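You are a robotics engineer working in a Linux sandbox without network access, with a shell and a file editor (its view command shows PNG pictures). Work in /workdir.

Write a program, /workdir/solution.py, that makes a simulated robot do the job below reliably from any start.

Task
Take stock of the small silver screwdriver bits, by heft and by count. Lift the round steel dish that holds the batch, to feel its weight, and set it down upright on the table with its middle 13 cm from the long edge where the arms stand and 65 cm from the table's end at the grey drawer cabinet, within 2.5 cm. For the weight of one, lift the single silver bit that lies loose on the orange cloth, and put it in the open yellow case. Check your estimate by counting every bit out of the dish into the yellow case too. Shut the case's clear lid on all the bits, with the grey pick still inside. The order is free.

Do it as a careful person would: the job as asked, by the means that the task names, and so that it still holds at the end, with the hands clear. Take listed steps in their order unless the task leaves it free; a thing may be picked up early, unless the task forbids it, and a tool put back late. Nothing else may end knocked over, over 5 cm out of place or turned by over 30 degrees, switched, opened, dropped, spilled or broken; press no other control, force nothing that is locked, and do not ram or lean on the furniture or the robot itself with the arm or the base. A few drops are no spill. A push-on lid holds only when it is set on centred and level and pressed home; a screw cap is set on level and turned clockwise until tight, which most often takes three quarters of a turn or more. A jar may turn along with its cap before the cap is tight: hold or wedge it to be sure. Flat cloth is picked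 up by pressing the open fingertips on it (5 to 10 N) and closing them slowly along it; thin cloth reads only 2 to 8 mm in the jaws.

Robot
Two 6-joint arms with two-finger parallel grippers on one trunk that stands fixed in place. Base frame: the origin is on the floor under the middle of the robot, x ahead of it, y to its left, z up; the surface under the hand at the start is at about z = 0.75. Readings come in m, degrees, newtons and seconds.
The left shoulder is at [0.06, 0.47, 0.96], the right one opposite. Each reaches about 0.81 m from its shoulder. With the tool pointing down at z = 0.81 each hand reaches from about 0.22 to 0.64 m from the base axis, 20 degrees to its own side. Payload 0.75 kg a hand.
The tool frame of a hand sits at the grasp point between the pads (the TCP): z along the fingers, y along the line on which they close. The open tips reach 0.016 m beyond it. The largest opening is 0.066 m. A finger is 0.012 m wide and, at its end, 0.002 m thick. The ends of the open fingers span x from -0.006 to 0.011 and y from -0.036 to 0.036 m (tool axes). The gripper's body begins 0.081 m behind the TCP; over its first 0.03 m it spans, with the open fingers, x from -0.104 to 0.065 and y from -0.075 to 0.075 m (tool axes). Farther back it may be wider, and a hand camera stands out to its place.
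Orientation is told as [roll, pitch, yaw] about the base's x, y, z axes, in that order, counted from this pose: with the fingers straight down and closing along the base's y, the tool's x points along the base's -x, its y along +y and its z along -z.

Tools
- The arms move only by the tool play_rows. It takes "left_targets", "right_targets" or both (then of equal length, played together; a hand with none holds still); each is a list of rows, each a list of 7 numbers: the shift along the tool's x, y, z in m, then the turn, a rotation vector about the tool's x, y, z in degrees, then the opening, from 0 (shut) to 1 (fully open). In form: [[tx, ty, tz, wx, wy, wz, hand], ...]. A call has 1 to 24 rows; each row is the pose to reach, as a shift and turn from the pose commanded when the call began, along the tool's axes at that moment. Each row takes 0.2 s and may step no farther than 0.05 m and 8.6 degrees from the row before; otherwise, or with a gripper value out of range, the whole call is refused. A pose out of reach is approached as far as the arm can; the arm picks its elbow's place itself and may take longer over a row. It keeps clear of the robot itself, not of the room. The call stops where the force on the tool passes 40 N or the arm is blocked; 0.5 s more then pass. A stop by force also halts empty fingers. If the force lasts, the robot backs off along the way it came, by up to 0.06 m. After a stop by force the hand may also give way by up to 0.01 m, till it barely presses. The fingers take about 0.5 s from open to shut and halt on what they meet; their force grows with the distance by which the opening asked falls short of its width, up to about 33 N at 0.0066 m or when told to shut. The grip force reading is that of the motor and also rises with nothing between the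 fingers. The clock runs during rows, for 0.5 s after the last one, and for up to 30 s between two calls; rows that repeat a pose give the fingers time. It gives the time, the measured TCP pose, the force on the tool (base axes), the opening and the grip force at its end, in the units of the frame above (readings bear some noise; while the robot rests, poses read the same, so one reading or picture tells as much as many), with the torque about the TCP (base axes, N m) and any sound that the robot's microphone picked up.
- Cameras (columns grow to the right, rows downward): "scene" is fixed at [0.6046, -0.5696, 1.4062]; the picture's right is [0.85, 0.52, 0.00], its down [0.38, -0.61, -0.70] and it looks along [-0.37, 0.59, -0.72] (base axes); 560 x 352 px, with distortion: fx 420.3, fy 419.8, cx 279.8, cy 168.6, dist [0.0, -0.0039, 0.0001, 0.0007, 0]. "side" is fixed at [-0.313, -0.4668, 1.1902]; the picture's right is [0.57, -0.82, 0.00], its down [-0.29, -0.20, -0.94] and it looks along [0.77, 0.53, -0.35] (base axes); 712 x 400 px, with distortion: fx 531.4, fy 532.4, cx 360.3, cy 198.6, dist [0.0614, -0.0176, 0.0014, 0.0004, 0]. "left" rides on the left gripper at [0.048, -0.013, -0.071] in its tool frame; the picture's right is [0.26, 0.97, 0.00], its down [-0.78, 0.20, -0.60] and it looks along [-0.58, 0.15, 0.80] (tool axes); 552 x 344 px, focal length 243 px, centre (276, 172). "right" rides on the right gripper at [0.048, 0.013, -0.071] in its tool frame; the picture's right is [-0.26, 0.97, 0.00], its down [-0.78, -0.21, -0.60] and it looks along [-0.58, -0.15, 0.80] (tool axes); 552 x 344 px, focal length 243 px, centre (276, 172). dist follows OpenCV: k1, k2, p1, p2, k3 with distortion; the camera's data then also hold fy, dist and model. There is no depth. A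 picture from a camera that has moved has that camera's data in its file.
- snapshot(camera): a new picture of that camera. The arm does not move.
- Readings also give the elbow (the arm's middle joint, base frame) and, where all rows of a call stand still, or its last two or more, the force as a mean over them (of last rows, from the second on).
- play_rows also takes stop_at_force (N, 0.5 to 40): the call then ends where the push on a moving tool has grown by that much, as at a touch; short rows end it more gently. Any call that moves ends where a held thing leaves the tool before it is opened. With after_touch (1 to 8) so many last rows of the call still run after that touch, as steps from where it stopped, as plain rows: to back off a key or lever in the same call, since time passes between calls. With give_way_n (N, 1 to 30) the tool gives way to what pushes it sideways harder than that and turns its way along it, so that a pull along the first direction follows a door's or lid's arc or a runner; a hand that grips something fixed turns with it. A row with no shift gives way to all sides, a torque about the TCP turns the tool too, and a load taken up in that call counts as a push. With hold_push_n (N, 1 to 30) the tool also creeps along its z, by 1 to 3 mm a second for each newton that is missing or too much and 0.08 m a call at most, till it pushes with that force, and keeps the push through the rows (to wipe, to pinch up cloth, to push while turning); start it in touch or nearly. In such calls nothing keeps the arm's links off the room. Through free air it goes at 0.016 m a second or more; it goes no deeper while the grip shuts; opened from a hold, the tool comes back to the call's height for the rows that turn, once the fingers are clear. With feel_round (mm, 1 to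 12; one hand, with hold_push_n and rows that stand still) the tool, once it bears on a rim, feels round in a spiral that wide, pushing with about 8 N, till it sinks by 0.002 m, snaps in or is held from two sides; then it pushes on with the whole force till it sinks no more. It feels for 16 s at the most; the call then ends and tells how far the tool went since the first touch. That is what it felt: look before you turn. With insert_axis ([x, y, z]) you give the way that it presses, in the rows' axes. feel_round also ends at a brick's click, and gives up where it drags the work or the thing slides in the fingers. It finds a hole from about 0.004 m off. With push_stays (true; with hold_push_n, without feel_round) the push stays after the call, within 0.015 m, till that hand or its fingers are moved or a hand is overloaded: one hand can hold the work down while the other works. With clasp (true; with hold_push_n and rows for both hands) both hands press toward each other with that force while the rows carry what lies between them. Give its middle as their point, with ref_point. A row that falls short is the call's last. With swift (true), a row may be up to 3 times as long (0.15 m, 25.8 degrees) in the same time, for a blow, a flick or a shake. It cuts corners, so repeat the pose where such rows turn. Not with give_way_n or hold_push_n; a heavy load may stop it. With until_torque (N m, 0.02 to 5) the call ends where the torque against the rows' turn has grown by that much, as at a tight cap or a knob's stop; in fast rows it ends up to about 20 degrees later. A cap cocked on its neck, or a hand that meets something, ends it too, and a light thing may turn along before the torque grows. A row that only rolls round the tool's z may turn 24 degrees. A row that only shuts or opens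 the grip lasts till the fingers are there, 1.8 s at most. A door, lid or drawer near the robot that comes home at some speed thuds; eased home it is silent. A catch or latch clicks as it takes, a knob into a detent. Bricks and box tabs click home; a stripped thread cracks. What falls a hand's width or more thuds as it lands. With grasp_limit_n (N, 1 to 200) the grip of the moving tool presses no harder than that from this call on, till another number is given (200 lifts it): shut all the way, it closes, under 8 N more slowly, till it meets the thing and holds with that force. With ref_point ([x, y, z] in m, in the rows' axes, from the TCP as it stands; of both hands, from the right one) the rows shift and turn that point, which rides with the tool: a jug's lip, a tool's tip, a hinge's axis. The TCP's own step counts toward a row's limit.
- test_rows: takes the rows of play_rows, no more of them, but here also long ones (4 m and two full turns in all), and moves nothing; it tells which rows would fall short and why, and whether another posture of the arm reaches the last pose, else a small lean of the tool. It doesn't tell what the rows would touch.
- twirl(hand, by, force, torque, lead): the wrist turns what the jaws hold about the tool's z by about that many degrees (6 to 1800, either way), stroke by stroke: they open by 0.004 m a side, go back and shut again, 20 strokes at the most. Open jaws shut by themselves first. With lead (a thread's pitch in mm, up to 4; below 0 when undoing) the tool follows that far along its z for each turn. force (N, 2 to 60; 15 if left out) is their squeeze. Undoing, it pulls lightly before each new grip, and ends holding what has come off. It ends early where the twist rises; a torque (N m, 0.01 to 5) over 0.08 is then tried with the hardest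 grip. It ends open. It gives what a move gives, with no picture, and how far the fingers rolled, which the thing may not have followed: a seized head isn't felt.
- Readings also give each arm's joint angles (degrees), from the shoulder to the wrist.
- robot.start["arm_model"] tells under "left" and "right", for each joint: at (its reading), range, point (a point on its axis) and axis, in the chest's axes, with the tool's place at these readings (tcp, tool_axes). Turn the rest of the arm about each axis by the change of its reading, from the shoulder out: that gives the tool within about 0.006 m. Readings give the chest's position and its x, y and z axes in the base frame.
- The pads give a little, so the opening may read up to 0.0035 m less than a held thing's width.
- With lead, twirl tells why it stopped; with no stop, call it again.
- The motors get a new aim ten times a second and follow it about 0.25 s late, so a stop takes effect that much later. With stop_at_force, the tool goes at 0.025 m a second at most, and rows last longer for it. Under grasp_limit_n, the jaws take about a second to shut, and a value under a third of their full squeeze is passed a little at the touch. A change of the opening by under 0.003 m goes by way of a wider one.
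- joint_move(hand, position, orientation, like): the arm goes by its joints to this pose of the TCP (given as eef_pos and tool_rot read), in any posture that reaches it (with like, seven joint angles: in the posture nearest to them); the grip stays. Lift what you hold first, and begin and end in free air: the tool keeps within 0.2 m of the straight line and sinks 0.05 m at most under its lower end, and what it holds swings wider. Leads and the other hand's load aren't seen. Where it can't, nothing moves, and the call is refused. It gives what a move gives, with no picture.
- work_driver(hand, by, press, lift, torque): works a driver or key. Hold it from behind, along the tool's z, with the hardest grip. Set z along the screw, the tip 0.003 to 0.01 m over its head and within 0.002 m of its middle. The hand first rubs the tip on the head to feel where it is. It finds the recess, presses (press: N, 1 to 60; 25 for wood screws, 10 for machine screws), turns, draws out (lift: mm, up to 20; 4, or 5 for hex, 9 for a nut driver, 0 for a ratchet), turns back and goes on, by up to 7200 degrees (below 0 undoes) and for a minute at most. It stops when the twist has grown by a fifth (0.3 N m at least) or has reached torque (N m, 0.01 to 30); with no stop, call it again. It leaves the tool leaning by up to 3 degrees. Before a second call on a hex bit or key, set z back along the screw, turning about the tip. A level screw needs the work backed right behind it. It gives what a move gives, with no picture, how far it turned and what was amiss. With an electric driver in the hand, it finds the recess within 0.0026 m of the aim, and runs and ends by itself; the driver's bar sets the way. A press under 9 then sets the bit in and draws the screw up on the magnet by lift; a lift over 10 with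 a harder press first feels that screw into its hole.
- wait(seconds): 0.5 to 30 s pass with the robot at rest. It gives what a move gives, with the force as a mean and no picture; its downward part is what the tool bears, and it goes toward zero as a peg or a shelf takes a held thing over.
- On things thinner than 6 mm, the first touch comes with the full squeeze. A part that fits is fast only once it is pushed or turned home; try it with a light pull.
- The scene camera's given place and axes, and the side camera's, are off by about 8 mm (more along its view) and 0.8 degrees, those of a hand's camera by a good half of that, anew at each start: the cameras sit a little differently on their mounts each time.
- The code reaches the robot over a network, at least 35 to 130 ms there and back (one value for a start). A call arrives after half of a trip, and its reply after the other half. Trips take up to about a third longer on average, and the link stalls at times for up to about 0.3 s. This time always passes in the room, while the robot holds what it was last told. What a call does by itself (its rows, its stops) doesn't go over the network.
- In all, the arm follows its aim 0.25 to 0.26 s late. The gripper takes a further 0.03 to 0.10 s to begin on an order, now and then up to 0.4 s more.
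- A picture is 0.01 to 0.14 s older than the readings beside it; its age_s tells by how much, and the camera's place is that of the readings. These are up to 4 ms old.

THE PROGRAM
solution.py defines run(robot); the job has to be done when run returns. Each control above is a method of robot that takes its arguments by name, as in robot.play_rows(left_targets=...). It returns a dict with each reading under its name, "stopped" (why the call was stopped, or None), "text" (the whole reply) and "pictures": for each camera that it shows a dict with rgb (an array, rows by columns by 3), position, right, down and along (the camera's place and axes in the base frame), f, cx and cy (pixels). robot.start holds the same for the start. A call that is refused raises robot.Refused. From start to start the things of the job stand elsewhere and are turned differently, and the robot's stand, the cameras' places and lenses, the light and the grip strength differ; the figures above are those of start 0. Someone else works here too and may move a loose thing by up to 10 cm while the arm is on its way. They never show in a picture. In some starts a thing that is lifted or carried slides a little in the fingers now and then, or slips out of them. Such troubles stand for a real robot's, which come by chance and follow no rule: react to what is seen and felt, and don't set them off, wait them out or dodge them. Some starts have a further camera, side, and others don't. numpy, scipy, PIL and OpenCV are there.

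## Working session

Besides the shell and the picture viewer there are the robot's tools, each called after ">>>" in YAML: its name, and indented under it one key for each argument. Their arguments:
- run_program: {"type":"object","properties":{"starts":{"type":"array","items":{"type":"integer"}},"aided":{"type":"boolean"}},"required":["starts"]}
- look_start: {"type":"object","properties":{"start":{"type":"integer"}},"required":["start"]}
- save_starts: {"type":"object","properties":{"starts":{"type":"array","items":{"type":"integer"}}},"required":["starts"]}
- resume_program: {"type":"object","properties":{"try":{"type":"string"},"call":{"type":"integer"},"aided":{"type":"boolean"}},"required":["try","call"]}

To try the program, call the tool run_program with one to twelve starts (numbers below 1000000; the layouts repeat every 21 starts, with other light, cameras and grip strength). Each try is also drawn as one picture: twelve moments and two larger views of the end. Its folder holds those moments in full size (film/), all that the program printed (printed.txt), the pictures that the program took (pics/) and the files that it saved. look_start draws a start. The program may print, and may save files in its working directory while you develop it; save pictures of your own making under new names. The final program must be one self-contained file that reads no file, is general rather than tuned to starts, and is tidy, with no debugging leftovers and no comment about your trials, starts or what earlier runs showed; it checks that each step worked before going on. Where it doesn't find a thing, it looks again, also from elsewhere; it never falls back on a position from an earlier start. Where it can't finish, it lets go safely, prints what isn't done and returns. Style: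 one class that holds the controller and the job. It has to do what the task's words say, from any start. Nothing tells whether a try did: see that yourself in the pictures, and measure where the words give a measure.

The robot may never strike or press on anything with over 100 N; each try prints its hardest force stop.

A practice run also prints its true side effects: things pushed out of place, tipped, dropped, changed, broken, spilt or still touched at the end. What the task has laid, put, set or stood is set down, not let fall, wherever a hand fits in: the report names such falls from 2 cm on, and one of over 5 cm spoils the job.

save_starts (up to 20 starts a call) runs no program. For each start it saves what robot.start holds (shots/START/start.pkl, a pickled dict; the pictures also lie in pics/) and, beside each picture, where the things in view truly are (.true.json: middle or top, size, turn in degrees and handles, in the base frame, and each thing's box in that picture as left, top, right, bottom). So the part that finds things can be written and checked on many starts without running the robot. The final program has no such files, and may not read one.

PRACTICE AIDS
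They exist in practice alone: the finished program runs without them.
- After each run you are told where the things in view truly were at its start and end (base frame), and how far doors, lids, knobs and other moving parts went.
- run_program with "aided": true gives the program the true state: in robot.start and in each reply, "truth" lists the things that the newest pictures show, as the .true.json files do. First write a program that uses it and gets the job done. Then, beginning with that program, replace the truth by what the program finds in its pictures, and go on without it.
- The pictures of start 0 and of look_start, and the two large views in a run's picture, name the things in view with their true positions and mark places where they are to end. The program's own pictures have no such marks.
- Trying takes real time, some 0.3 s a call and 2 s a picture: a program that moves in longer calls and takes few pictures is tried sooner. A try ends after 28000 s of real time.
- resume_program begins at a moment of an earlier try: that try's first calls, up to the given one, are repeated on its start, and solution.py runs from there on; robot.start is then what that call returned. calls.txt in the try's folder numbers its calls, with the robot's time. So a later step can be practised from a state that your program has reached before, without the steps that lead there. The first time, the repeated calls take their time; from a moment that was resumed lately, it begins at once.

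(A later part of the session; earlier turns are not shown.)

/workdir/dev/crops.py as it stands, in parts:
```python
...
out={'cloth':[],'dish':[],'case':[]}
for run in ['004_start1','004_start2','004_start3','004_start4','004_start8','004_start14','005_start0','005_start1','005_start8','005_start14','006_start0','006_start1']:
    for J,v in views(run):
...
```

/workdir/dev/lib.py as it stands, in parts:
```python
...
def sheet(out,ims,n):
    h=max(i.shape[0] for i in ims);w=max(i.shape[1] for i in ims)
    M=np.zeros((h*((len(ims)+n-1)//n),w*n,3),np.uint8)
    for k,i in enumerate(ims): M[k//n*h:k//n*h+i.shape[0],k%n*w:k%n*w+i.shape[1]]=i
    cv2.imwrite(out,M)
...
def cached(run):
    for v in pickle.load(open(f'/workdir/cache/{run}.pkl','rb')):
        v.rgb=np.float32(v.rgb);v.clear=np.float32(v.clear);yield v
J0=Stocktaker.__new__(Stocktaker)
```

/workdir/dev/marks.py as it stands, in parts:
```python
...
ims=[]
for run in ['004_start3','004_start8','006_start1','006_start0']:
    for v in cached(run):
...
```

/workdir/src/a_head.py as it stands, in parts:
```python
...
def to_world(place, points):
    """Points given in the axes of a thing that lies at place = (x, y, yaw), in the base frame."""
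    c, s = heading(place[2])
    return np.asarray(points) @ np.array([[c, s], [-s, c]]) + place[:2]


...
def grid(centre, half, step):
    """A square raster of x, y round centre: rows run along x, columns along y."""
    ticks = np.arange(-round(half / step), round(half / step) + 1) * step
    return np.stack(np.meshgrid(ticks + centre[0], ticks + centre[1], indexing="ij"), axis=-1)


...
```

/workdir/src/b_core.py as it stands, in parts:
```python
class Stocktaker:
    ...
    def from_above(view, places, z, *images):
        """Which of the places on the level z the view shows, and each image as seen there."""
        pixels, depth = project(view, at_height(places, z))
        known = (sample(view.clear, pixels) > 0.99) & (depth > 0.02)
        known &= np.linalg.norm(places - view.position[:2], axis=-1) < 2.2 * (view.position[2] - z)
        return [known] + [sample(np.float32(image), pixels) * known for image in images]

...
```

```bash
cd /workdir && cat src/b_core.py
```

```text
class Stocktaker:
    """Controller, eyes and job."""

    def __init__(self, robot):
        self.robot = robot
        self.reading = robot.start
        self.state = np.zeros(33)
        self.covariance = np.diag(np.r_[ARM_SIGMA, ARM_SIGMA, [0.3, 0.3, 0.1], LOOSE["case"], LOOSE["dish"]] ** 2)
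        self.state[STATE["table"]] = 0.2, -0.6, 0.0  # only a point to start the search for the corner from
        self.seen = set()
        self.hinge_votes = 0.0
        self.arms = {hand: self.make_arm(hand) for hand in HANDS}
        for hand in HANDS:
            self.take_readings(hand)
            self.adopt_command(hand, lag=0.0)

    # ------------------------------------------------------------------ kinematics

    def make_arm(self, hand):
        start = self.robot.start
        model, picture = start["arm_model"][hand], start["pictures"][hand]
        chest = np.array(start["chest position"])
        axes = np.array(model["axis"])[JOINTS]
        position, tool = self.read_tool(hand)
        lens, lens_axes = self.read_camera(picture)
        return SimpleNamespace(
            zero=np.radians(model["at"])[JOINTS], limits=np.radians(model["range"])[JOINTS],
            points=np.array(model["point"])[JOINTS] + chest, axes=axes / np.linalg.norm(axes, axis=1)[:, None],
            tcp=np.array(model["tcp"]) + chest, tool=Rotation.from_matrix(np.array(model["tool_axes"]).T).as_matrix(),
            shoulder=np.array(model["point"][1]) + chest,
            mount=(tool.T @ (lens - position), tool.T @ lens_axes), mount_error=np.zeros(6),
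            joints=None, command=None, slip=np.zeros(6), lag=SHOULDER_LAG.copy(), opening=FULL_GAP)

    def read_tool(self, hand):
        axes = Rotation.from_euler("xyz", self.reading[hand + "_tool_rot"], degrees=True).as_matrix() @ DOWN
        return np.array(self.reading[hand + "_eef_pos"]), axes

    @staticmethod
    def read_camera(picture):
        axes = np.column_stack([picture["right"], picture["down"], picture["along"]])
        return np.array(picture["position"]), Rotation.from_matrix(axes).as_matrix()

    def forward(self, hand, joints):
        """TCP, tool axes and Jacobian at these joint angles."""
        arm = self.arms[hand]
        rotation, shift, axes, points = np.eye(3), np.zeros(3), [], []
        for axis, point, angle in zip(arm.axes, arm.points, joints - arm.zero):
            axes.append(rotation @ axis)
            points.append(rotation @ point + shift)
            rotation = rotation @ turn(axis * angle)
            shift = points[-1] - rotation @ point
        tcp = rotation @ arm.tcp + shift
        return tcp, rotation @ arm.tool, np.vstack([np.cross(axes, tcp - points).T, np.transpose(axes)])

    def inverse(self, hand, tcp, tool, joints):
        """Joint angles near the given ones that put the tool there, or None."""
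        for _ in range(40):
            now, axes, jacobian = self.forward(hand, joints)
            error = np.r_[tcp - now, turn_of(tool @ axes.T)]
            if np.abs(error).max() < 2e-6:
                return joints
            step = np.linalg.solve(jacobian.T @ jacobian + 1e-6 * np.eye(6), jacobian.T @ error)
            joints = joints + step * min(1.0, 0.4 / np.abs(step).max())
        return None

    def true_tool(self, hand, joints, state=None):
        """Where the tool truly is when the motors read these angles."""
        errors = (self.state if state is None else state)[STATE[hand]]
        tcp, tool, _ = self.forward(hand, joints + errors[:6])
        tilt, shoulder = turn(errors[9:]), self.arms[hand].shoulder
        return shoulder + tilt @ (tcp - shoulder) + errors[6:9], tilt @ tool

    def joints_for(self, hand, pose, near=None):
        """Motor angles that truly put the fingertips at pose, or None."""
        arm, errors, tool = self.arms[hand], self.state[STATE[hand]], tool_axes(pose)
        if near is None:
            reach = pose[:2] - arm.shoulder[:2]
            bearing = np.arctan2(reach[1], reach[0])
            near = np.array([-SIDE[hand] * bearing, 0.5, 1.1, 0, 1.4, SIDE[hand] * (np.radians(pose[3]) - bearing)])
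        tilt = turn(errors[9:])
        tcp = arm.shoulder + tilt.T @ (pose[:3] - tool @ TIP - errors[6:9] - arm.shoulder)
        joints = self.inverse(hand, tcp, tilt.T @ tool, near + errors[:6])
        return None if joints is None else joints - errors[:6]

    def stretch(self, hand, pose):
        return np.linalg.norm(pose[:3] - WRIST_TO_TIP * tool_axes(pose)[:, 2] - self.arms[hand].shoulder)

    def reaches(self, hand, pose):
        if self.stretch(hand, pose) > STRETCH:
            return False
        joints, limits = self.joints_for(hand, pose), self.arms[hand].limits
        return joints is not None and (joints > limits[:, 0] + 0.06).all() and (joints < limits[:, 1] - 0.06).all()

    def pose(self, hand):
        """The true pose of the fingertips, with the yaw counted as the wrist has turned."""
        joints = self.arms[hand].joints
        tcp, tool = self.true_tool(hand, joints)
        angles = Rotation.from_matrix(tool @ DOWN).as_euler("ZXY", degrees=True)
        wound = np.degrees(SIDE[hand] * (joints[5] - joints[0]))
        angles[0] = wound + wrap(angles[0] - wound, 360)
        return np.r_[tcp + tool @ TIP, angles]

    # ------------------------------------------------------------------ motion

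    def take_readings(self, hand):
        angles = np.radians(self.reading[hand + "_joint angles"])[JOINTS]
        joints = self.inverse(hand, *self.read_tool(hand), angles)
        self.arms[hand].joints = angles if joints is None else joints

    def gap(self, hand):
        return self.reading[hand + "_finger_gap"]

    @staticmethod
    def expected_lag(arm, slip):
        """Reading less command for each joint; slip tells which way (-1 to 1) each joint last moved."""
        sinking = (slip[1] + 1) / 2
        return (1 - sinking) * arm.lag[0] + sinking * arm.lag[1] - JOINT_DRAG * slip

    def adopt_command(self, hand, lag):
        arm = self.arms[hand]
        arm.command = self.forward(hand, arm.joints - lag)[:2]

    def play(self, hand, commands, opening, **options):
        """Play commanded tool poses; False if the robot cut them short."""
        arm = self.arms[hand]
        arm.opening = opening
        for first in range(0, len(commands), 24):
            part, (origin, axes) = commands[first:first + 24], arm.command
            rows = [np.r_[axes.T @ (tcp - origin), np.degrees(turn_of(axes.T @ tool)), opening / FULL_GAP].tolist()
                    for tcp, tool in part]
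            self.reading = self.robot.play_rows(**{hand + "_targets": rows}, **options)
            self.take_readings(hand)
            arm.command = part[-1]
            if self.reading["stopped"] or "out of reach" in self.reading["text"]:
                self.adopt_command(hand, self.expected_lag(arm, arm.slip))
                return False
        return True

    def move(self, hand, *poses, opening=None, speed=0.15, rest=0, free=True, **options):
        """Take the fingertips along straight lines through poses, leading each joint by its friction.

        A free move ends in the air, so what the arm then lags tells its friction."""
        arm = self.arms[hand]
        last, joints, slip, commands = self.pose(hand), arm.joints, arm.slip, [arm.command]
        for pose in poses:
            change = np.array(pose, float) - last
            count = int(max(np.linalg.norm(change[:3]) / (0.2 * speed), np.linalg.norm(change[3:]) / 7.0)) + 1
            for share in np.arange(1, count + 1) / count:
                target = self.joints_for(hand, last + share * change, joints)
                if target is None:
                    raise GiveUp("a pose is out of the arm's reach")
                slip, joints = np.clip(slip + (target - joints) / 0.0025, -1, 1), target
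                commands += self.steps(commands[-1], self.forward(hand, joints - self.expected_lag(arm, slip))[:2])
            last = last + change
        arm.slip = slip
        done = self.play(hand, commands[1:] + commands[-1:] * rest, arm.opening if opening is None else opening,
                         **options)
        commanded = self.inverse(hand, *arm.command, arm.joints)
        if done and free and commanded is not None:
            surprise = arm.joints - commanded - self.expected_lag(arm, slip)
            arm.lag += np.outer([0.8 - 0.2 * slip[1], 0.8 + 0.2 * slip[1]], surprise)
        return done

    @staticmethod
    def steps(start, end):
        """Commands from start to end, each within the limits of a row."""
        shift, twist = end[0] - start[0], turn_of(end[1] @ start[1].T)
        count = int(max(np.linalg.norm(shift) / 0.048, np.degrees(np.linalg.norm(twist)) / 8.4)) + 1
        return [(start[0] + shift * k / count, turn(twist * k / count) @ start[1]) for k in range(1, count + 1)]

    def grip(self, hand, opening, **options):
        return self.play(hand, [self.arms[hand].command], opening, **options)

    # ------------------------------------------------------------------ pictures and calibration

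    def look(self, hand, things=("case", "dish")):
        """Take a picture with that hand's camera and learn from it."""
        view = self.make_view(hand, self.robot.snapshot(camera=hand)["pictures"][hand])
        self.learn(view, things)
        return view

    def make_view(self, hand, picture):
        arm = self.arms[hand]
        lens, axes = self.read_camera(picture)
        tool = axes @ arm.mount[1].T
        joints = self.inverse(hand, lens - tool @ arm.mount[0], tool, arm.joints)
        rgb = cv2.GaussianBlur(picture["rgb"].astype(np.float32) / 255, (0, 0), 0.6)
        return SimpleNamespace(hand=hand, rgb=rgb, f=picture["f"], centre=np.array([picture["cx"], picture["cy"]]),
                               joints=arm.joints if joints is None else joints, gap=self.gap(hand),
                               position=None, axes=None, clear=None, found={}, quality={})

    def on_tool(self, view, error=None):
        """The view's camera in the tool frame."""
        arm = self.arms[view.hand]
        error = arm.mount_error if error is None else error
        return SimpleNamespace(position=arm.mount[0] + error[:3], axes=turn(error[3:]) @ arm.mount[1],
                               f=view.f, centre=view.centre)

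    def aim(self, view, state, own=np.zeros(6)):
        """Set the view's camera pose from a state of the filter and the picture's own small error."""
        tcp, tool = self.true_tool(view.hand, view.joints, state)
        camera = self.on_tool(view)
        view.position, view.axes = tcp + tool @ camera.position + own[:3], turn(own[3:]) @ tool @ camera.axes

    def find_fingers(self, views):
        """Fit the camera's seat on the hand to the outline of the open fingers."""
        edges = finger_edges(FULL_GAP, -1) + finger_edges(FULL_GAP, 1)
        shares = np.linspace(0.15, 0.85, 8)
        points = np.array([start + share * run for start, run, _ in edges for share in shares])
        tangents = np.array([sense * run / np.linalg.norm(run) for _, run, sense in edges for _ in shares])
        shades = [-np.minimum(view.rgb[..., 0], 0.6) for view in views]
        camera = self.on_tool(views[0], np.zeros(6))
        normals = picture_normals(camera, points, tangents)[1]
        shifts = np.array(list(product(np.arange(-0.012, 0.0121, 0.001), repeat=3)))
        pixels = project(camera, points - shifts[:, None])[0]
        contrast = sum(sample(shade, pixels - 2 * normals) - sample(shade, pixels + 2 * normals) for shade in shades)
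        error = np.r_[shifts[contrast.sum(1).argmax()], 0, 0, 0]
        sigma = np.r_[[0.004] * 3, np.radians([0.25] * 3)]
        for window in (4, 2):
            pixels = project(self.on_tool(views[0], error), points)[0]
            found = [find_edges(shade, pixels, normals, window) for shade in shades]

            def misfit(scaled):
                pixels = project(self.on_tool(views[0], scaled * sigma), points)[0]
                return np.concatenate([((pixels - edge) * normals).sum(1)[fall > 0.06] for edge, fall in found]
                                      + [0.4 * scaled])

            error = least_squares(misfit, error / sigma, loss="soft_l1", f_scale=0.5).x * sigma
        self.arms[views[0].hand].mount_error = error

    def clear_of_fingers(self, view):
        """1 where the picture shows the room, 0 where it may show the hand's own fingers."""
        clear = np.ones(view.rgb.shape[:2], np.uint8)
        camera = self.on_tool(view)
        for side, corners in product((-1, 1), FINGER_HULLS):
            corners = (np.array(corners) / 1000 + [0, view.gap / 2, 0]) * [1, side, 1]
            cv2.fillConvexPoly(clear, cv2.convexHull(np.round(project(camera, corners)[0]).astype(np.int32)), 0)
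        return cv2.erode(clear, np.ones((7, 7)), borderValue=0).astype(np.float32)

    @staticmethod
    def colours(view):
        """Masks of cloth, yellow and grey; hues are counted from the cloth's, as cameras have a colour cast."""
        hue, saturation, value = cv2.split(cv2.cvtColor(view.rgb, cv2.COLOR_RGB2HSV))
        hue = wrap(hue, 360)
        orange = (view.clear > 0) & (saturation > 0.6) & (value > 0.35) & (hue > 5) & (hue < 26)
        cast, light = (np.median(hue[orange]), np.median(value[orange])) if orange.sum() > 500 else (17.0, 0.8)
        hue -= cast
        gloss = (saturation < 0.72) & (value > 0.85) & (hue < 20)
        cloth = (hue > -18) & ((hue < 6.5) | gloss) & (saturation > np.where(value > 0.85, 0.22, 0.55))
        yellow = (hue > 17) & (hue < 52) & (saturation > 0.4) & (value > 0.25) & ~cloth
        return {"cloth": cloth, "lit cloth": cloth & (value > 0.58 * light), "yellow": yellow,
                "grey": (saturation < 0.45) & ~cloth}

    @staticmethod
    def from_above(view, places, z, *images):
        """Which of the places on the level z the view shows, and each image as seen there."""
        pixels, depth = project(view, at_height(places, z))
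        known = (sample(view.clear, pixels) > 0.99) & (depth > 0.02)
        known &= np.linalg.norm(places - view.position[:2], axis=-1) < 2.2 * (view.position[2] - z)
        return [known] + [sample(np.float32(image), pixels) * known for image in images]

    def spot_dish(self, view, masks):
        """A grey disc with cloth all round it."""
        places = grid(view.position, 0.45, 0.003)
        known, grey, cloth = self.from_above(view, places, DISH_RIM_Z, masks["grey"], masks["cloth"])
        radius = np.linalg.norm(grid((0, 0), 0.1, 0.003), axis=-1)
        disc, band = radius < DISH_RADIUS, np.abs(radius - DISH_RADIUS + 0.008) < 0.008
        ring = np.abs(radius - DISH_RADIUS - 0.009) < 0.008
        inner, outer = correlate(known, band) / band.sum(), correlate(known, ring) / ring.sum()
        filled = correlate(grey, disc) / np.maximum(correlate(known, disc), 1)
        rim, around = correlate(grey, band) / band.sum(), correlate(cloth, ring) / ring.sum()
        score = np.where((filled > 0.7) & (np.minimum(inner, outer) > 0.36), 2 * (rim + around) - inner - outer, 0)
        best = peak_of(score)
        if score[best] > 0 and rim[best] > 0.7 * inner[best] and around[best] > 0.62 * outer[best]:
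            return np.r_[places[best], 0.0]
        return None

    def spot_case(self, view, masks):
        """A yellow rectangle of the case's size with cloth round it."""
        places = grid(view.position, 0.45, 0.004)
        known, yellow, cloth = self.from_above(view, places, CASE_RIM_Z, masks["yellow"], masks["cloth"])
        radius = np.linalg.norm(grid((0, 0), 0.11, 0.004), axis=-1)
        rough = np.minimum(correlate(yellow, radius < 0.05), correlate(cloth, (radius > 0.07) & (radius < 0.11)))
        if rough.max() < 100:
            return None
        places = grid(places[peak_of(rough)], 0.13, 0.002)
        known, yellow, cloth = self.from_above(view, places, CASE_RIM_Z, masks["yellow"], masks["cloth"])
        tries = []
        for yaw in np.radians(np.arange(-90, 90, 4)):
            beyond = (np.abs(to_local(np.array([0, 0, yaw]), grid((0, 0), 0.09, 0.002))) - CASE_HALF).max(-1)
            box, ring = beyond < 0, (beyond > 0) & (beyond < 0.012)
            score = correlate(yellow - cloth, box) + correlate(cloth - yellow, ring)
            tries.append((score.max(), yaw, peak_of(score), box, ring))
        _, yaw, best, box, ring = max(tries, key=lambda one: one[0])
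        shown, filled = correlate(known, box)[best], correlate(yellow, box)[best]
        edged = correlate(cloth, ring)[best] > max(0.55 * correlate(known, ring)[best], 0.3 * ring.sum())
        return np.r_[places[best], yaw] if shown > 0.55 * box.sum() and filled > 0.55 * shown and edged else None

    def spot_table(self, view, masks, axis):
        """Points on the near edge (axis 0) or on the right end (axis 1) of the cloth and their normal, or None."""
        places = grid(view.position, 0.45, 0.003)
        known, cloth = self.from_above(view, places, TABLE_Z, masks["lit cloth"])
        cloth = cv2.morphologyEx(np.uint8(cloth > 0.5), cv2.MORPH_OPEN, np.ones((5, 5))) > 0
        first = np.expand_dims(cloth.argmax(axis), axis)
        shown = (first > 5) & np.take_along_axis(known, np.maximum(first - 5, 0), axis)
        border = np.take_along_axis(places, first[..., None], axis)[shown]
        if len(border) < 40:
            return None
        normals = heading(axis * np.pi / 2 + np.radians(np.arange(-16, 16.1, 0.5)))
        levels = border @ normals
        support = (np.abs(levels[:, None] - levels[None]) < 0.003).sum(1)
        point, best = peak_of(support)
        beyond = known & (places @ normals[:, best] < levels[point, best] - 0.008)
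        if support[point, best] < 40 or beyond.sum() < 300 or cloth[beyond].mean() > 0.04:
            return None
        return border[np.abs(levels[:, best] - levels[point, best]) < 0.003], normals[:, best]

    def match(self, view, thing, place, window, part=slice(None)):
        """Outline points of the thing (own axes), the edges found near them in the picture, and the normals."""
        red, green, blue = cv2.split(view.rgb)
        image = {"table": red - green, "case": green - blue, "dish": blue - red}[thing]
        points, normals, z = outline(thing)
        points, normals = points[part], normals[part]
        world = at_height(to_world(place, points), z)
        tangents = at_height(to_world(place * [0, 0, 1], normals[:, ::-1] * [1, -1]), 0)
        pixels, normals = picture_normals(view, world, tangents)
        edges, fall = find_edges(image, pixels, normals, window)
        shown = (sample(view.clear, pixels) > 0.99)
        shown &= np.linalg.norm(world - view.position, axis=1) < 2.4 * (view.position[2] - z)
        good = shown & (fall > 0.03) & (sample(view.clear, edges) > 0.99)
        return SimpleNamespace(thing=thing, points=points[good], z=z, edges=edges[good], normals=normals[good],
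                               shown=shown.sum())

    def misfit(self, view, matches, state):
        """Pixels between outlines and edges; the last six numbers of the state are the picture's own error."""
        self.aim(view, state, state[33:])
        return np.concatenate([((project(view, at_height(to_world(state[STATE[m.thing]], m.points), m.z))[0]
                                 - m.edges) * m.normals).sum(1) for m in matches])

    def solve(self, view, matches, prior, covariance, start, tolerances):
        """Iterated Kalman update that heeds edges less the farther they lie beyond each tolerance in turn."""
        sigma = np.concatenate([np.full(len(m.points), 3.0 if m.thing == "table" else 1.6) for m in matches])
        information, state = np.linalg.inv(covariance), start
        for tolerance in tolerances:
            error = self.misfit(view, matches, state)
            jacobian = np.zeros((len(error), 39))
            for index in np.r_[STATE[view.hand], 24:39]:
                jacobian[:, index] = (self.misfit(view, matches, state + 1e-6 * np.eye(39)[index]) - error) / 1e-6
            weighted = jacobian.T / (sigma ** 2 * (1 + (error / tolerance) ** 2))
            total = information + weighted @ jacobian
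            state = state + np.linalg.solve(total, information @ (prior - state) - weighted @ error)
        self.aim(view, state, state[33:])
        return state, np.linalg.inv(total)

    def update(self, view, matches, covariance, start, tolerances):
        state, covariance = self.solve(view, matches, np.r_[self.state, view.own], covariance, start, tolerances)
        self.state, view.own, view.covariance = state[:33], state[33:], covariance

    def learn(self, view, things):
        """Find the things in the view; update their places and the arm's calibration."""
        view.clear = self.clear_of_fingers(view)
        view.own = np.zeros(6)
        view.covariance = np.diag(np.r_[np.zeros(33), VIEW_SIGMA ** 2])
        view.covariance[:33, :33] = self.covariance + np.diag(np.r_[ARM_SIGMA, ARM_SIGMA, np.zeros(9)] * 0.02) ** 2
        self.aim(view, self.state)
        view.masks = self.colours(view)
        for thing in things:
            if thing == "table":
                self.learn_table(view)
            elif self.learn_thing(view, thing):
                view.found[thing] = self.place(thing)
            self.aim(view, self.state, view.own)
        self.covariance = view.covariance[:33, :33]
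        if "case" in view.found:
            self.vote_on_hinge(view)

    def learn_table(self, view):
        points, normals, _ = outline("table")
        for axis, name in enumerate(("edge", "end")):
            line = self.spot_table(view, view.masks, axis)
            if line is None:
                continue
            border, normal = line
            if name not in self.seen:
                self.state[24 + axis] += np.median(to_local(self.place("table"), border)[:, axis])
            elif np.median(np.abs(to_local(self.place("table"), border)[:, axis])) > 0.06:
                continue
            corner = self.place("table")[:2]
            place = np.r_[corner + normal * ((border - corner) @ normal).mean(),
                          np.arctan2(normal[1], normal[0]) - axis * np.pi / 2]
            apart = np.abs(points[:, None, 1 - axis] - to_local(place, border)[:, 1 - axis]).min(1)
            match = self.match(view, "table", place, 5, (normals[:, axis] < 0) & (apart < 0.003))
            if len(match.points) >= 8:
                self.update(view, [match], view.covariance, np.r_[self.state, view.own], (100, 20, 5, 2, 1))
                self.seen.add(name)

    def learn_thing(self, view, thing):
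        """Fit the thing's outline as if it might have been moved; hold it to its known place if it has not."""
        own, prior = STATE[thing], np.r_[self.state, view.own]
        spotted = (self.spot_case if thing == "case" else self.spot_dish)(view, view.masks)
        if spotted is None and thing not in self.seen:
            return False
        state, firm, loose = prior.copy(), view.covariance.copy(), view.covariance.copy()
        loose[own, own] += np.diag(LOOSE[thing]) ** 2
        if spotted is not None:
            state[own] = np.r_[spotted[:2], prior[own][2] + wrap(spotted[2] - prior[own][2], np.pi)]
        wide = 4 + 0.004 * view.f / (view.position[2] - TABLE_Z)
        for window, tolerances in ((wide, (30, 8, 3)), (5, (2, 1)), (3, (2, 1))):
            match = self.match(view, thing, state[own], window)
            if len(match.points) < 25:
                return False
            state, covariance = self.solve(view, [match], prior, loose, state, tolerances)
        fitting = (np.abs(self.misfit(view, [match], state)) < 1.5).sum()
        view.quality[thing] = (spotted is not None, int(fitting), int(match.shown))
        if fitting < max(25, (0.75 if spotted is None else 0.6) * match.shown):
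            return False
        slack = np.diag(0.004 * np.array(LOOSE[thing])) ** 2
        shift = state[own] - prior[own]
        moved = shift @ np.linalg.solve(firm[own, own] + covariance[own, own] + 4 * slack, shift) > 14
        if moved and thing == "case":
            self.hinge_votes = min(self.hinge_votes, 0.5)
        firm[own, own] += slack
        self.update(view, [match], loose if moved or thing not in self.seen else firm, state, (2, 1, 1))
        view.quality[thing] += (bool(moved),)
        self.seen.add(thing)
        return True

    def place(self, thing):
        return self.state[STATE[thing]].copy()

    def vote_on_hinge(self, view):
        """The ribs in the case tell which long side bears the hinge."""
        strength = []
        for sense in (1, -1):
            ridges = []
            for start, end in sense * np.array(CASE_RIBS):
                across = (end - start)[::-1] / np.linalg.norm(end - start)
                strip = np.linspace(start, end, 30)[:, None] + np.arange(-0.004, 0.0041, 0.0005)[:, None] * across
                known, green = self.from_above(view, to_world(self.place("case"), strip), CASE_RIM_Z - 0.002,
                                               view.rgb[..., 1])
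                green = green[known.all(1)]
                if len(green) > 8:
                    ridges.append(np.median(2 * green[:, 4:-4] - green[:, :-8] - green[:, 8:], axis=0).max())
            strength.append(np.mean(ridges) if ridges else np.nan)
        self.hinge_votes += np.nan_to_num((strength[0] - strength[1]) / (np.abs(strength).sum() + 0.05))
        if self.hinge_votes < 0:
            self.hinge_votes *= -1
            self.state[STATE["case"]][2] = wrap(self.place("case")[2] + np.pi, 2 * np.pi)


    # ------------------------------------------------------------------ finding bits

    def bit_marks(self, view, places, z, on_steel):
        """Where the view shows the places, and how much each stands out from its surroundings.

        On steel a bit differs in brightness; elsewhere it lacks colour, unlike both a shadow and a gleam."""
        pixels = project(view, at_height(places, z))[0]
        known = self.from_above(view, places, z)[0]
        red, green, blue = (sample(channel, pixels) for channel in cv2.split(view.rgb))
        if on_steel:
            contrast = np.abs(green - surroundings(green)) / (surroundings(green) + 0.2)
            return known, known * contrast / (contrast + 0.1)
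        chroma, saturation = red - blue, (red - blue) / (red + 0.02)
        left = np.maximum(chroma / (surroundings(chroma) + 0.01), saturation / (surroundings(saturation) + 0.01))
        return known, known * np.clip(1 - left, 0, 1) * (surroundings(saturation) > 0.3)

    def bits_in_dish(self, views):
        """Bits on the dish's floor, from views of it as it now stands."""
        offsets = grid((0, 0), 0.07, BIT_RASTER)
        radius = np.linalg.norm(offsets, axis=-1)
        known, marks = np.sum([self.bit_marks(view, offsets + view.found["dish"][:2], LEVEL["dish"] + BIT_WIDTH / 2,
                                              True) for view in views], axis=0)
        marks, rings = marks / np.maximum(known, 1), np.round(radius / BIT_RASTER)
        for ring in np.unique(rings[(known > 0) & (radius > DISH_FLOOR_RADIUS - 0.012)]):
            marks[rings == ring] -= np.median(marks[(rings == ring) & (known > 0)])
        marks = np.maximum(marks, 0) * (radius < DISH_FLOOR_RADIUS)
        return bars(offsets + self.place("dish")[:2], marks, radius < DISH_FLOOR_RADIUS - 0.003, 0.04)

    def bits_on_cloth(self, view, centre, half):
        places = grid(centre, half, BIT_RASTER)
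        known, cloth = self.from_above(view, places, TABLE_Z, view.masks["cloth"] | view.masks["yellow"])
        on_cloth = cv2.blur(cloth, (25, 25)) > 0.6 * cv2.blur(np.float32(known), (25, 25))
        return bars(places, self.bit_marks(view, places, TABLE_Z + BIT_WIDTH / 2, False)[1], on_cloth & known, 0.04)
```

```bash
cd /workdir && cat dev/rec.py dev/exp2.py dev/exp3.py dev/lib.py dev/rp.py dev/pics.py dev/bits.py
```

```text
# ---- development recorder ----
import pickle, time, traceback
np.set_printoptions(suppress=True, linewidth=200, precision=4)
class Recorder:
    def __init__(self, robot):
        self._robot = robot; self.start = robot.start; self.Refused = robot.Refused
        self.log = [('start', {}, robot.start, '')]; self.tag = ''
    def __getattr__(self, name):
        def call(**kw):
            r = getattr(self._robot, name)(**kw); self.log.append((name, kw, r, self.tag)); return r
        return call
    def save(self):
        pickle.dump(self.log, open('log.pkl', 'wb'))

def run(robot):
    import builtins
    f = open('out.txt', 'w'); print = lambda *a: builtins.print(*a, file=f, flush=True)
    R = Recorder(robot); J = Stocktaker(R)
    def go(h, *ps, **k):
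        ok = J.move(h, *[np.array(p, float) for p in ps], **k)
        e = J.pose(h) - ps[-1]
        print(R.tag, h, 'ok' if ok else J.reading['text'][:150], 't', J.reading['time_s'], 'err', (e[:3]*1e3).round(1), e[3:].round(1), 'gap', J.gap(h), 'F', J.reading[h+'_wrist_force'], [(k, v) for k, v in J.reading.items() if 'sound' in k or 'hear' in k])
    def truth(n): return [t for t in [l for l in R.log if l[0]=='snapshot'][-1][2]['truth'] if n in t['name']]
    def look(h, tag, things=('case', 'dish')):
        R.tag = tag; v = J.look(h, things); return v
    def lean(h, p):
        p = np.array(p, float); e = to_local(np.r_[J.arms[h].shoulder[:2], np.radians(p[3])], p[:2]); e /= np.linalg.norm(e)
        for a in range(0, 25, 2):
            q = np.r_[p[:4], a*e[1], -a*e[0]]
            if J.reaches(h, q): return q
        raise GiveUp(str(p))
    try:
        go('left', (0.30, 0.36, 1.0, 0, 0, 20), rest=1)
        go('right', (0.29, -0.28, 1.0, 0, 0, 30), rest=1)
        for h in HANDS:
            R.tag = h + '_s0'
            v = J.make_view(h, R.snapshot(camera=h)['pictures'][h])
            J.find_fingers([J.make_view(h, robot.start['pictures'][h]), v]); J.learn(v, ('case', 'dish'))
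        go('right', (0.28, -0.1, 0.98, 0, 0, 25), rest=1); look('right', 'right_s1')
        c = J.place('case'); print('case', c, 'dish', J.place('dish'))
        h = 'right' if c[1] < 0 else 'left'; sg = -SIDE[h]
        if h == 'left':
            go('right', (0.3, -0.38, 1.0, 0, 0, 0)); go('left', (0.28, 0.12, 0.98, 0, 0, 25), rest=1); look(h, 'left_s1')
        def cp(u, v, z, yaw):
            c = J.place('case'); return lean(h, np.r_[to_world(c, [u, v]), z, np.degrees(c[2]) + yaw])
        for k, a in enumerate([(-0.04, 0, 0.86, 0), (-0.06, -sg*0.02, 0.84, sg*50)]):
            go(h, cp(*a), rest=1); look(h, f'near{k}')
        d0 = np.array([t for t in robot.start['truth'] if 'steel' in t['name']][0]['centre'][:2])
        az = np.radians(110 if h == 'left' else -115); e = heading(az)
        def dp(d, depth, lift=0):
            yaw = np.degrees(az) + (-90 if h == 'left' else 90); s = np.radians(25)
            return np.r_[d + e*(DISH_RADIUS - 0.001 - depth*np.sin(s)), DISH_RIM_Z - depth*np.cos(s) + lift, yaw, -25 if h == 'left' else 25, 0]
        go(h, dp(J.place('dish')[:2], -0.09), rest=1); look(h, 'd0')
        go(h, dp(J.place('dish')[:2], -0.03), rest=1); look(h, 'd1')
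        d = J.place('dish')[:2]
        go(h, dp(d, -0.01), opening=0.03, speed=0.05); go(h, dp(d, 0.02), speed=0.05, rest=1); look(h, 'd2', ())
        J.grip(h, 0.0); print('gap', J.gap(h), J.reading[h+'_gripper_force']); look(h, 'd3', ()); print(truth('steel'))
        go(h, dp(d, 0.02, 0.045), speed=0.05, rest=3, free=False); look(h, 'd4', ()); print(truth('steel'), truth('driver'))
        g = d + [-0.012, 0.35]
        go(h, dp(d + [-0.02, 0.05], 0.02, 0.045), dp(d + [-0.02, 0.2], 0.02, 0.045), speed=0.1, free=False); look(h, 'd5', ()); print(truth('steel'))
        go(h, dp(g, 0.02, 0.045), speed=0.1, free=False); look(h, 'd6', ()); print(truth('steel'))
        go(h, dp(g, 0.02, 0.015), speed=0.04, free=False); look(h, 'd7', ()); print(truth('steel'))
        go(h, dp(g, 0.02, -0.002), speed=0.03, free=False); look(h, 'd8', ()); print(truth('steel'))
        J.grip(h, 0.025); go(h, dp(g, -0.04), speed=0.05); go(h, dp(g, -0.09), opening=0.066, rest=1); look(h, 'd9'); print(truth('steel'), truth('driver'), J.place('dish'))
        if h == 'left':
            d = J.place('dish')[:2]
            for k, (dx, dy, z, yaw) in enumerate([(-0.03, 0, 0.86, 0), (0, 0.02, 0.84, -45), (0, 0.02, 0.83, -90)]):
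                go(h, lean(h, [d[0]+dx, d[1]+dy, z, yaw]), rest=1); look(h, f'b{k}')
            b = truth('driver'); td = np.array(truth('steel')[0]['centre'][:2]); b = [t for t in b if t['centre'][2] > 0.76][0]
            p = J.place('dish')[:2] + b['centre'][:2] - td; yaw = wrap(b['yaw'] + 90, 180) - 90
            go(h, lean(h, [*p, 0.80, yaw]), rest=1); look(h, 'b3')
            go(h, lean(h, [*p, 0.775, yaw]), rest=1, opening=0.018, speed=0.05); look(h, 'b4', ())
            go(h, lean(h, [*p, 0.7605, yaw]), rest=1, speed=0.03, free=False); look(h, 'b5', ())
            J.grip(h, 0.0); print('gap', J.gap(h))
            go(h, lean(h, [*p, 0.81, yaw]), speed=0.05)
            go(h, cp(-0.016, -0.028, 0.80, 0), rest=1); look(h, 'b6'); go(h, cp(-0.016, -0.028, 0.766, 0), rest=1, speed=0.05); look(h, 'b7')
            go(h, cp(-0.016, -0.028, 0.755, 0), speed=0.03, free=False); J.grip(h, 0.009); go(h, cp(-0.016, -0.028, 0.80, 0), speed=0.05)
        go(h, cp(-0.03, 0, 0.86, 0), opening=0.066, rest=1); look(h, 'l0'); print(truth('driver'))
        def lp(a, r=0.055, off=0.012):
            a = np.radians(a); return cp(0.0365 - r*np.cos(a) + (off + 0.006)*np.sin(a), 0, 0.759 + r*np.sin(a) + off*np.cos(a), 0)
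        go(h, cp(0.115, 0, 0.86, 0), opening=0.0); go(h, cp(0.115, 0, 0.80, 0), speed=0.06); look(h, 'l1', ()); print(truth('lid'))
        for a in (120, 100, 80, 60, 40, 20, 5):
            go(h, lp(a + 10), lp(a), speed=0.05); look(h, f'l{a}', ()); print(lp(a), [t['now'] for t in truth('lid')], truth('yellow'))
        for z in (0.774, 0.770, 0.767, 0.764, 0.761, 0.758):
            go(h, cp(-0.026, 0.003, z, 0), speed=0.03, free=False); print(J.reading['text'][:120]); look(h, f'p{z}', ()); print([t['now'] for t in truth('lid')])
        go(h, cp(-0.03, 0, 0.80, 0)); go(h, cp(-0.03, 0, 0.84, 0), opening=0.066, rest=1); look(h, 'end'); print(truth('lid'))
        go(h, cp(-0.09, 0, 0.82, 0), rest=1); look(h, 'end2')
    except Exception:
        traceback.print_exc()
    finally:
        R.save()

def run(robot):
    import builtins
    f = open('out.txt', 'w'); print = lambda *a: builtins.print(*a, file=f, flush=True)
    R = Recorder(robot); J = Stocktaker(R)
    def go(h, *ps, **k):
        ok = J.move(h, *[np.array(p, float) for p in ps], **k)
        if not ok or 'heard' in J.reading: print(J.reading['stopped'], J.reading.get('heard'))
        return (J.pose(h) - ps[-1])[:3] * 1e3
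    def truth(n): return [t for t in [l for l in R.log if l[0]=='snapshot'][-1][2]['truth'] if n in t['name']]
    def look(h, tag, things=('case', 'dish')):
        R.tag = tag; v = J.look(h, things); return v
    def lean(h, p):
        p = np.array(p, float); e = to_local(np.r_[J.arms[h].shoulder[:2], np.radians(p[3])], p[:2]); e /= np.linalg.norm(e)
        for a in range(0, 30, 2):
            q = np.r_[p[:4], a*np.sign(e[1]), 0]
            if J.reaches(h, q): return q
        raise GiveUp(str(p))
    try:
        c0 = np.array([t for t in robot.start['truth'] if 'yellow' in t['name']][0]['centre'][:2])
        h = 'right' if c0[1] < 0 else 'left'; sg = -SIDE[h]; o = 'left' if h == 'right' else 'right'
        go(o, (0.30, sg*0.38, 1.0, 0, 0, 20)); go(h, (c0[0]-0.06, c0[1], 0.95, 0, 0, 10), rest=1)
        v = J.make_view(h, R.snapshot(camera=h)['pictures'][h])
        J.find_fingers([J.make_view(h, robot.start['pictures'][h]), v]); J.learn(v, ('case', 'dish'))
        def cp(u, v, z, yaw):
            c = J.place('case'); return lean(h, np.r_[to_world(c, [u, v]), z, np.degrees(c[2]) + yaw])
        for k, a in enumerate([(-0.06, -sg*0.02, 0.84, sg*50), (-0.02, 0, 0.82, 0), (-0.02, 0, 0.87, 0)]):
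            go(h, cp(*a), rest=1); look(h, f'near{k}')
        def lp(a):
            r = np.radians(a); d = np.array([-np.cos(r), np.sin(r)]); n = np.array([np.sin(r), np.cos(r)]); p = np.array([0.0375, 0.759])
            if a >= 85:
                hh = np.interp(a, [85, 125], [0.010, 0.043]); q = p + 0.074*d + 0.012*n + [0.006 + 0.173*hh, -hh]
            else:
                q = p + np.interp(a, [0, 85], [0.048, 0.064])*d + 0.012*n + [0.006, 0]
            return cp(q[0], 0, q[1], 0)
        go(h, cp(0.115, 0, 0.86, 0), opening=0.0); go(h, cp(0.115, 0, 0.767, 0), speed=0.06); go(h, lp(131), speed=0.05); look(h, 'l1', ())
        for a in (120, 110, 100, 85, 60, 30, 3):
            e = go(h, lp(a + 5), lp(a), speed=0.05, free=False); look(h, f'l{a}', ()); print(a, lp(a)[4].round(), e.round(1), [t['now'] for t in truth('lid')], [((t['centre'][:2] - c0)*1e3, t['yaw']) for t in truth('yellow')], [t['pivot'][0] - c0[0] for t in truth('lid')])
        go(h, cp(-0.018, 0, 0.776, 0), cp(-0.018, 0, 0.768, 0), speed=0.03, free=False)
        go(h, cp(-0.03, 0, 0.80, 0)); go(h, cp(-0.03, 0, 0.84, 0), opening=0.066, rest=1); look(h, 'end'); print(truth('lid')[0]['now'], truth('yellow')[0]['centre'][:2] - c0)
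    except Exception:
        traceback.print_exc()
    finally:
        R.save()
import sys,time,pickle,glob,numpy as np,cv2
from types import SimpleNamespace
np.set_printoptions(suppress=True,linewidth=200,precision=2,formatter={'float':lambda v:'%6.1f'%v})
src=''.join(open(f).read() for f in sorted(glob.glob('/workdir/src/*.py')));exec(compile(src,'core','exec'))
def snaps(run):
    """start, and (index, tag, hand, last reading, reply) for each snapshot"""
    L=pickle.load(open(f'/workdir/runs/{run}/log.pkl','rb'))
    if isinstance(L[0],dict): return L[0],[(i,r['tag'],r['tag'][:-1],r,r) for i,r in enumerate(L) if 'taken' in r]
    out=[];last=L[0][2]
    for i,(n,kw,r,tag) in enumerate(L):
        if n=='snapshot': out.append((i,tag,kw['camera'],last,r))
        elif 'left_eef_pos' in r: last=r
    return L[0][2],out
def views(run):
    start,S=snaps(run);J=Stocktaker(SimpleNamespace(start=start));done=set()
    for i,tag,h,last,r in S:
        J.reading=last;J.take_readings(h);v=J.make_view(h,r['pictures'][h]);v.tag=tag;v.index=i;v.truth=r.get('truth');v.run=run
        if h not in done: J.find_fingers([J.make_view(h,start['pictures'][h]),v]);done.add(h)
        yield J,v
def sheet(out,ims,n):
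    h=max(i.shape[0] for i in ims);w=max(i.shape[1] for i in ims)
    M=np.zeros((h*((len(ims)+n-1)//n),w*n,3),np.uint8)
    for k,i in enumerate(ims): M[k//n*h:k//n*h+i.shape[0],k%n*w:k%n*w+i.shape[1]]=i
    cv2.imwrite(out,M)
def bgr(v): return (np.clip(v.rgb[:,:,::-1],0,1)*255).astype(np.uint8).copy()
def overlay(J,v):
    im=bgr(v)
    cs,_=cv2.findContours(np.uint8(v.clear),cv2.RETR_LIST,cv2.CHAIN_APPROX_NONE);cv2.drawContours(im,cs,-1,(255,0,255),1)
    for t in('table','case','dish'):
        p,n,z=outline(t);u,d=project(v,at_height(to_world(J.place(t),p),z))
        for a in u[(d>0.02)&(np.abs(u).max(1)<2000)]:cv2.circle(im,tuple(np.round(a).astype(int).tolist()),1,(0,255,0) if t in v.found or t=='table' else (255,128,0),-1)
    cv2.putText(im,f'{v.run[:3]}_{v.run[9:]} {v.index} {v.tag}',(3,14),0,0.5,(0,255,255),1)
    return im
def cached(run):
    for v in pickle.load(open(f'/workdir/cache/{run}.pkl','rb')):
        v.rgb=np.float32(v.rgb);v.clear=np.float32(v.clear);yield v
J0=Stocktaker.__new__(Stocktaker)
exec(open('dev/lib.py').read())
ims=[]
for run in sys.argv[2:]:
    for J,v in views(run):
        start=J.robot.start;d=np.array([t for t in start['truth'] if t['name'][:5]=='steel'][0]['centre'][:2])
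        t=time.time();J.learn(v,(('table',) if v.position is None and J.pose(v.hand)[2]>0.94 else ())+('case','dish'))
        print(run[4:],'%3d %-8s'%(v.index,v.tag),'%-12s'%''.join(sorted(s[:2] for s in J.seen)),'tab',(J.place('table')-[*(d+[-.144,-.3]),0])*[1e3,1e3,57],'case',(J.place('case')-[*(d+[.0205,.19]),0])*[1e3,1e3,57],'dish',(J.place('dish')[:2]-d)*1e3,{k[0]:tuple(map(int,q)) for k,q in v.quality.items()})
        import re
        if re.search(sys.argv[1],v.tag):ims.append(cv2.resize(overlay(J,v),None,fx=.75,fy=.75,interpolation=cv2.INTER_AREA))
if ims:sheet('view/a.png',ims[:20],4)
# usage: pics.py out ncols scale run:tagpattern ...   (contact sheet of logged pictures)
import sys,pickle,cv2,numpy as np,re
out,n,sc=sys.argv[1],int(sys.argv[2]),float(sys.argv[3]);ims=[]
for a in sys.argv[4:]:
    run,pat=a.split(':');L=pickle.load(open(f'runs/{run}/log.pkl','rb'))
    for i,(name,kw,r,tag) in enumerate(L):
        if name=='snapshot' and re.search(pat,f'{tag}#{i}#'):
            im=list(r['pictures'].values())[0]['rgb'][:,:,::-1].copy();im=cv2.resize(im,None,fx=sc,fy=sc,interpolation=cv2.INTER_AREA if sc<1 else cv2.INTER_CUBIC)
            cv2.putText(im,f'{run[4:]} {i} {tag}',(3,14),0,0.5,(0,255,0),1);ims.append(im)
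h=max(i.shape[0] for i in ims);w=max(i.shape[1] for i in ims)
M=np.zeros((h*((len(ims)+n-1)//n),w*n,3),np.uint8)
for k,i in enumerate(ims): M[k//n*h:k//n*h+i.shape[0],k%n*w:k%n*w+i.shape[1]]=i
cv2.imwrite(out,M)
exec(open('dev/lib.py').read())
import itertools,os
R={k:[] for k in('dT','dF','cnT','cnF','cfT','cfF')}
for f in sorted(glob.glob('cache/*.pkl')):
    run=os.path.basename(f)[:-4];D={}
    for v in cached(run):
        T={t['name']:t for t in v.truth};B=[t for t in v.truth if t['name']=='driver bit']
        if 'dish' in v.found and np.linalg.norm(v.position-[*v.found['dish'][:2],.766])<0.26 and run[:3]=='004': D.setdefault(v.hand,[]).append(v)
        if 'case' in v.found:
            t0=time.time();c=v.found['case'];tr=c[:2]+[-0.0845,0.03];f=[b for b in J0.bits_on_cloth(v,(0.36,c[1]),0.2) if (np.abs(to_local(c,b[:2]))>CASE_HALF+0.003).any()]
            dist=np.linalg.norm(v.position-[*tr,.752]);vis=J0.from_above(v,tr+np.array([[0,-.015],[0,.015]]),.752)[0].all() and v.tag!='after'
            tt=[b for b in f if np.linalg.norm(b[:2]-tr)<0.012];ff=[b for b in f if np.linalg.norm(b[:2]-tr)>=0.012]
            k='cn' if dist<0.22 else 'cf'
            if vis:R[k+'T'].append(tt[0][3] if tt else 0)
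            if ff:R[k+'F'].append(ff[0][3])
            if ff and ff[0][3]>0.12:print(run,v.tag,'false',to_local(c,ff[0][:2])*1e3,ff[0][3].round(2),'%.1fs'%(time.time()-t0))
    for h,vs in D.items():
        for sub in itertools.combinations(vs,min(3,len(vs))):
            J0.state=np.zeros(33);f=J0.bits_in_dish(sub);tr=np.array([[-.014,-.015],[.016,.015]])
            print(run,h,len(sub),[('(%.0f,%.0f,%.0f)'%(*1e3*min(b[:2]-tr,key=np.linalg.norm),np.degrees(b[2])) if np.linalg.norm(b[:2]-tr,axis=1).min()<0.008 else 'X')+'%.2f'%b[3] for b in f[:4]])
for k,v in R.items():
    if v:print(k,len(v),np.percentile(v,[0,5,25,50,75,95,100])*100)
```

View /workdir/start0/pics/000_scene.png

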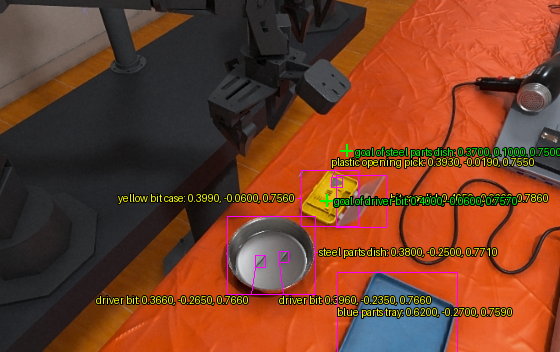

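```bash
cd /workdir && df -h . | tail -1 && du -sh runs cache && ls runs && cat > dev/casetop.py <<'E'
exec(open('dev/lib.py').read())
ims=[]
for run,tags in (('006_start1',('near0','l0','end')),('007_start0',('near1','end')),('005_start8',('after',))):
    for v in cached(run) if glob.glob(f'cache/{run}.pkl') else []:
        if v.tag in tags and 'case' in v.found:
            pl=to_world(v.found['case'],grid((0,0),0.08,0.0004))
            k,*c=J0.from_above(v,pl,0.756,*cv2.split(v.rgb))
            im=np.uint8(np.clip(np.dstack(c[::-1]),0,1)*255)[::-1,::-1].copy();cv2.putText(im,run+v.tag,(3,14),0,.5,(0,255,0),1);ims.append(im)
sheet('view/a.png',ims,3)
s=pickle.load(open('shots/0/start.pkl','rb'));print(s['arm_model']['left']['range'])
E
python3 dev/casetop.py; ls cache; cat dev/collect.py
```

```text
/dev/vda        252G  2.2G   79G   3% /
404M	runs
270M	cache
003_start0
004_start1
004_start14
004_start2
004_start3
004_start4
004_start8
005_start0
005_start1
005_start14
005_start8
006_start0
006_start1
007_start0
007_start1
007_start8
[[-175.0, 175.0], [-104.0, 70.0], [0.0, 0.0], [2.0, 178.0], [-175.0, 175.0], [-105.0, 126.0], [-175.0, 175.0]]
004_start1.pkl
004_start14.pkl
004_start2.pkl
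004_start3.pkl
004_start4.pkl
004_start8.pkl
005_start0.pkl
005_start8.pkl
006_start0.pkl
006_start1.pkl
# cache calibrated views for detector work
exec(open('dev/lib.py').read())
import os
os.makedirs('cache',exist_ok=True)
for run in sys.argv[1:]:
    out=[]
    for J,v in views(run):
        J.learn(v,(('table',) if J.pose(v.hand)[2]>0.94 else ())+('case','dish'))
        if v.gap>0.06 and v.found:
            v.rgb=np.float16(v.rgb);v.clear=np.uint8(v.clear);v.covariance=None;v.all={t:J.place(t) for t in('case','dish','table')};out.append(v)
    pickle.dump(out,open(f'cache/{run}.pkl','wb'))
```

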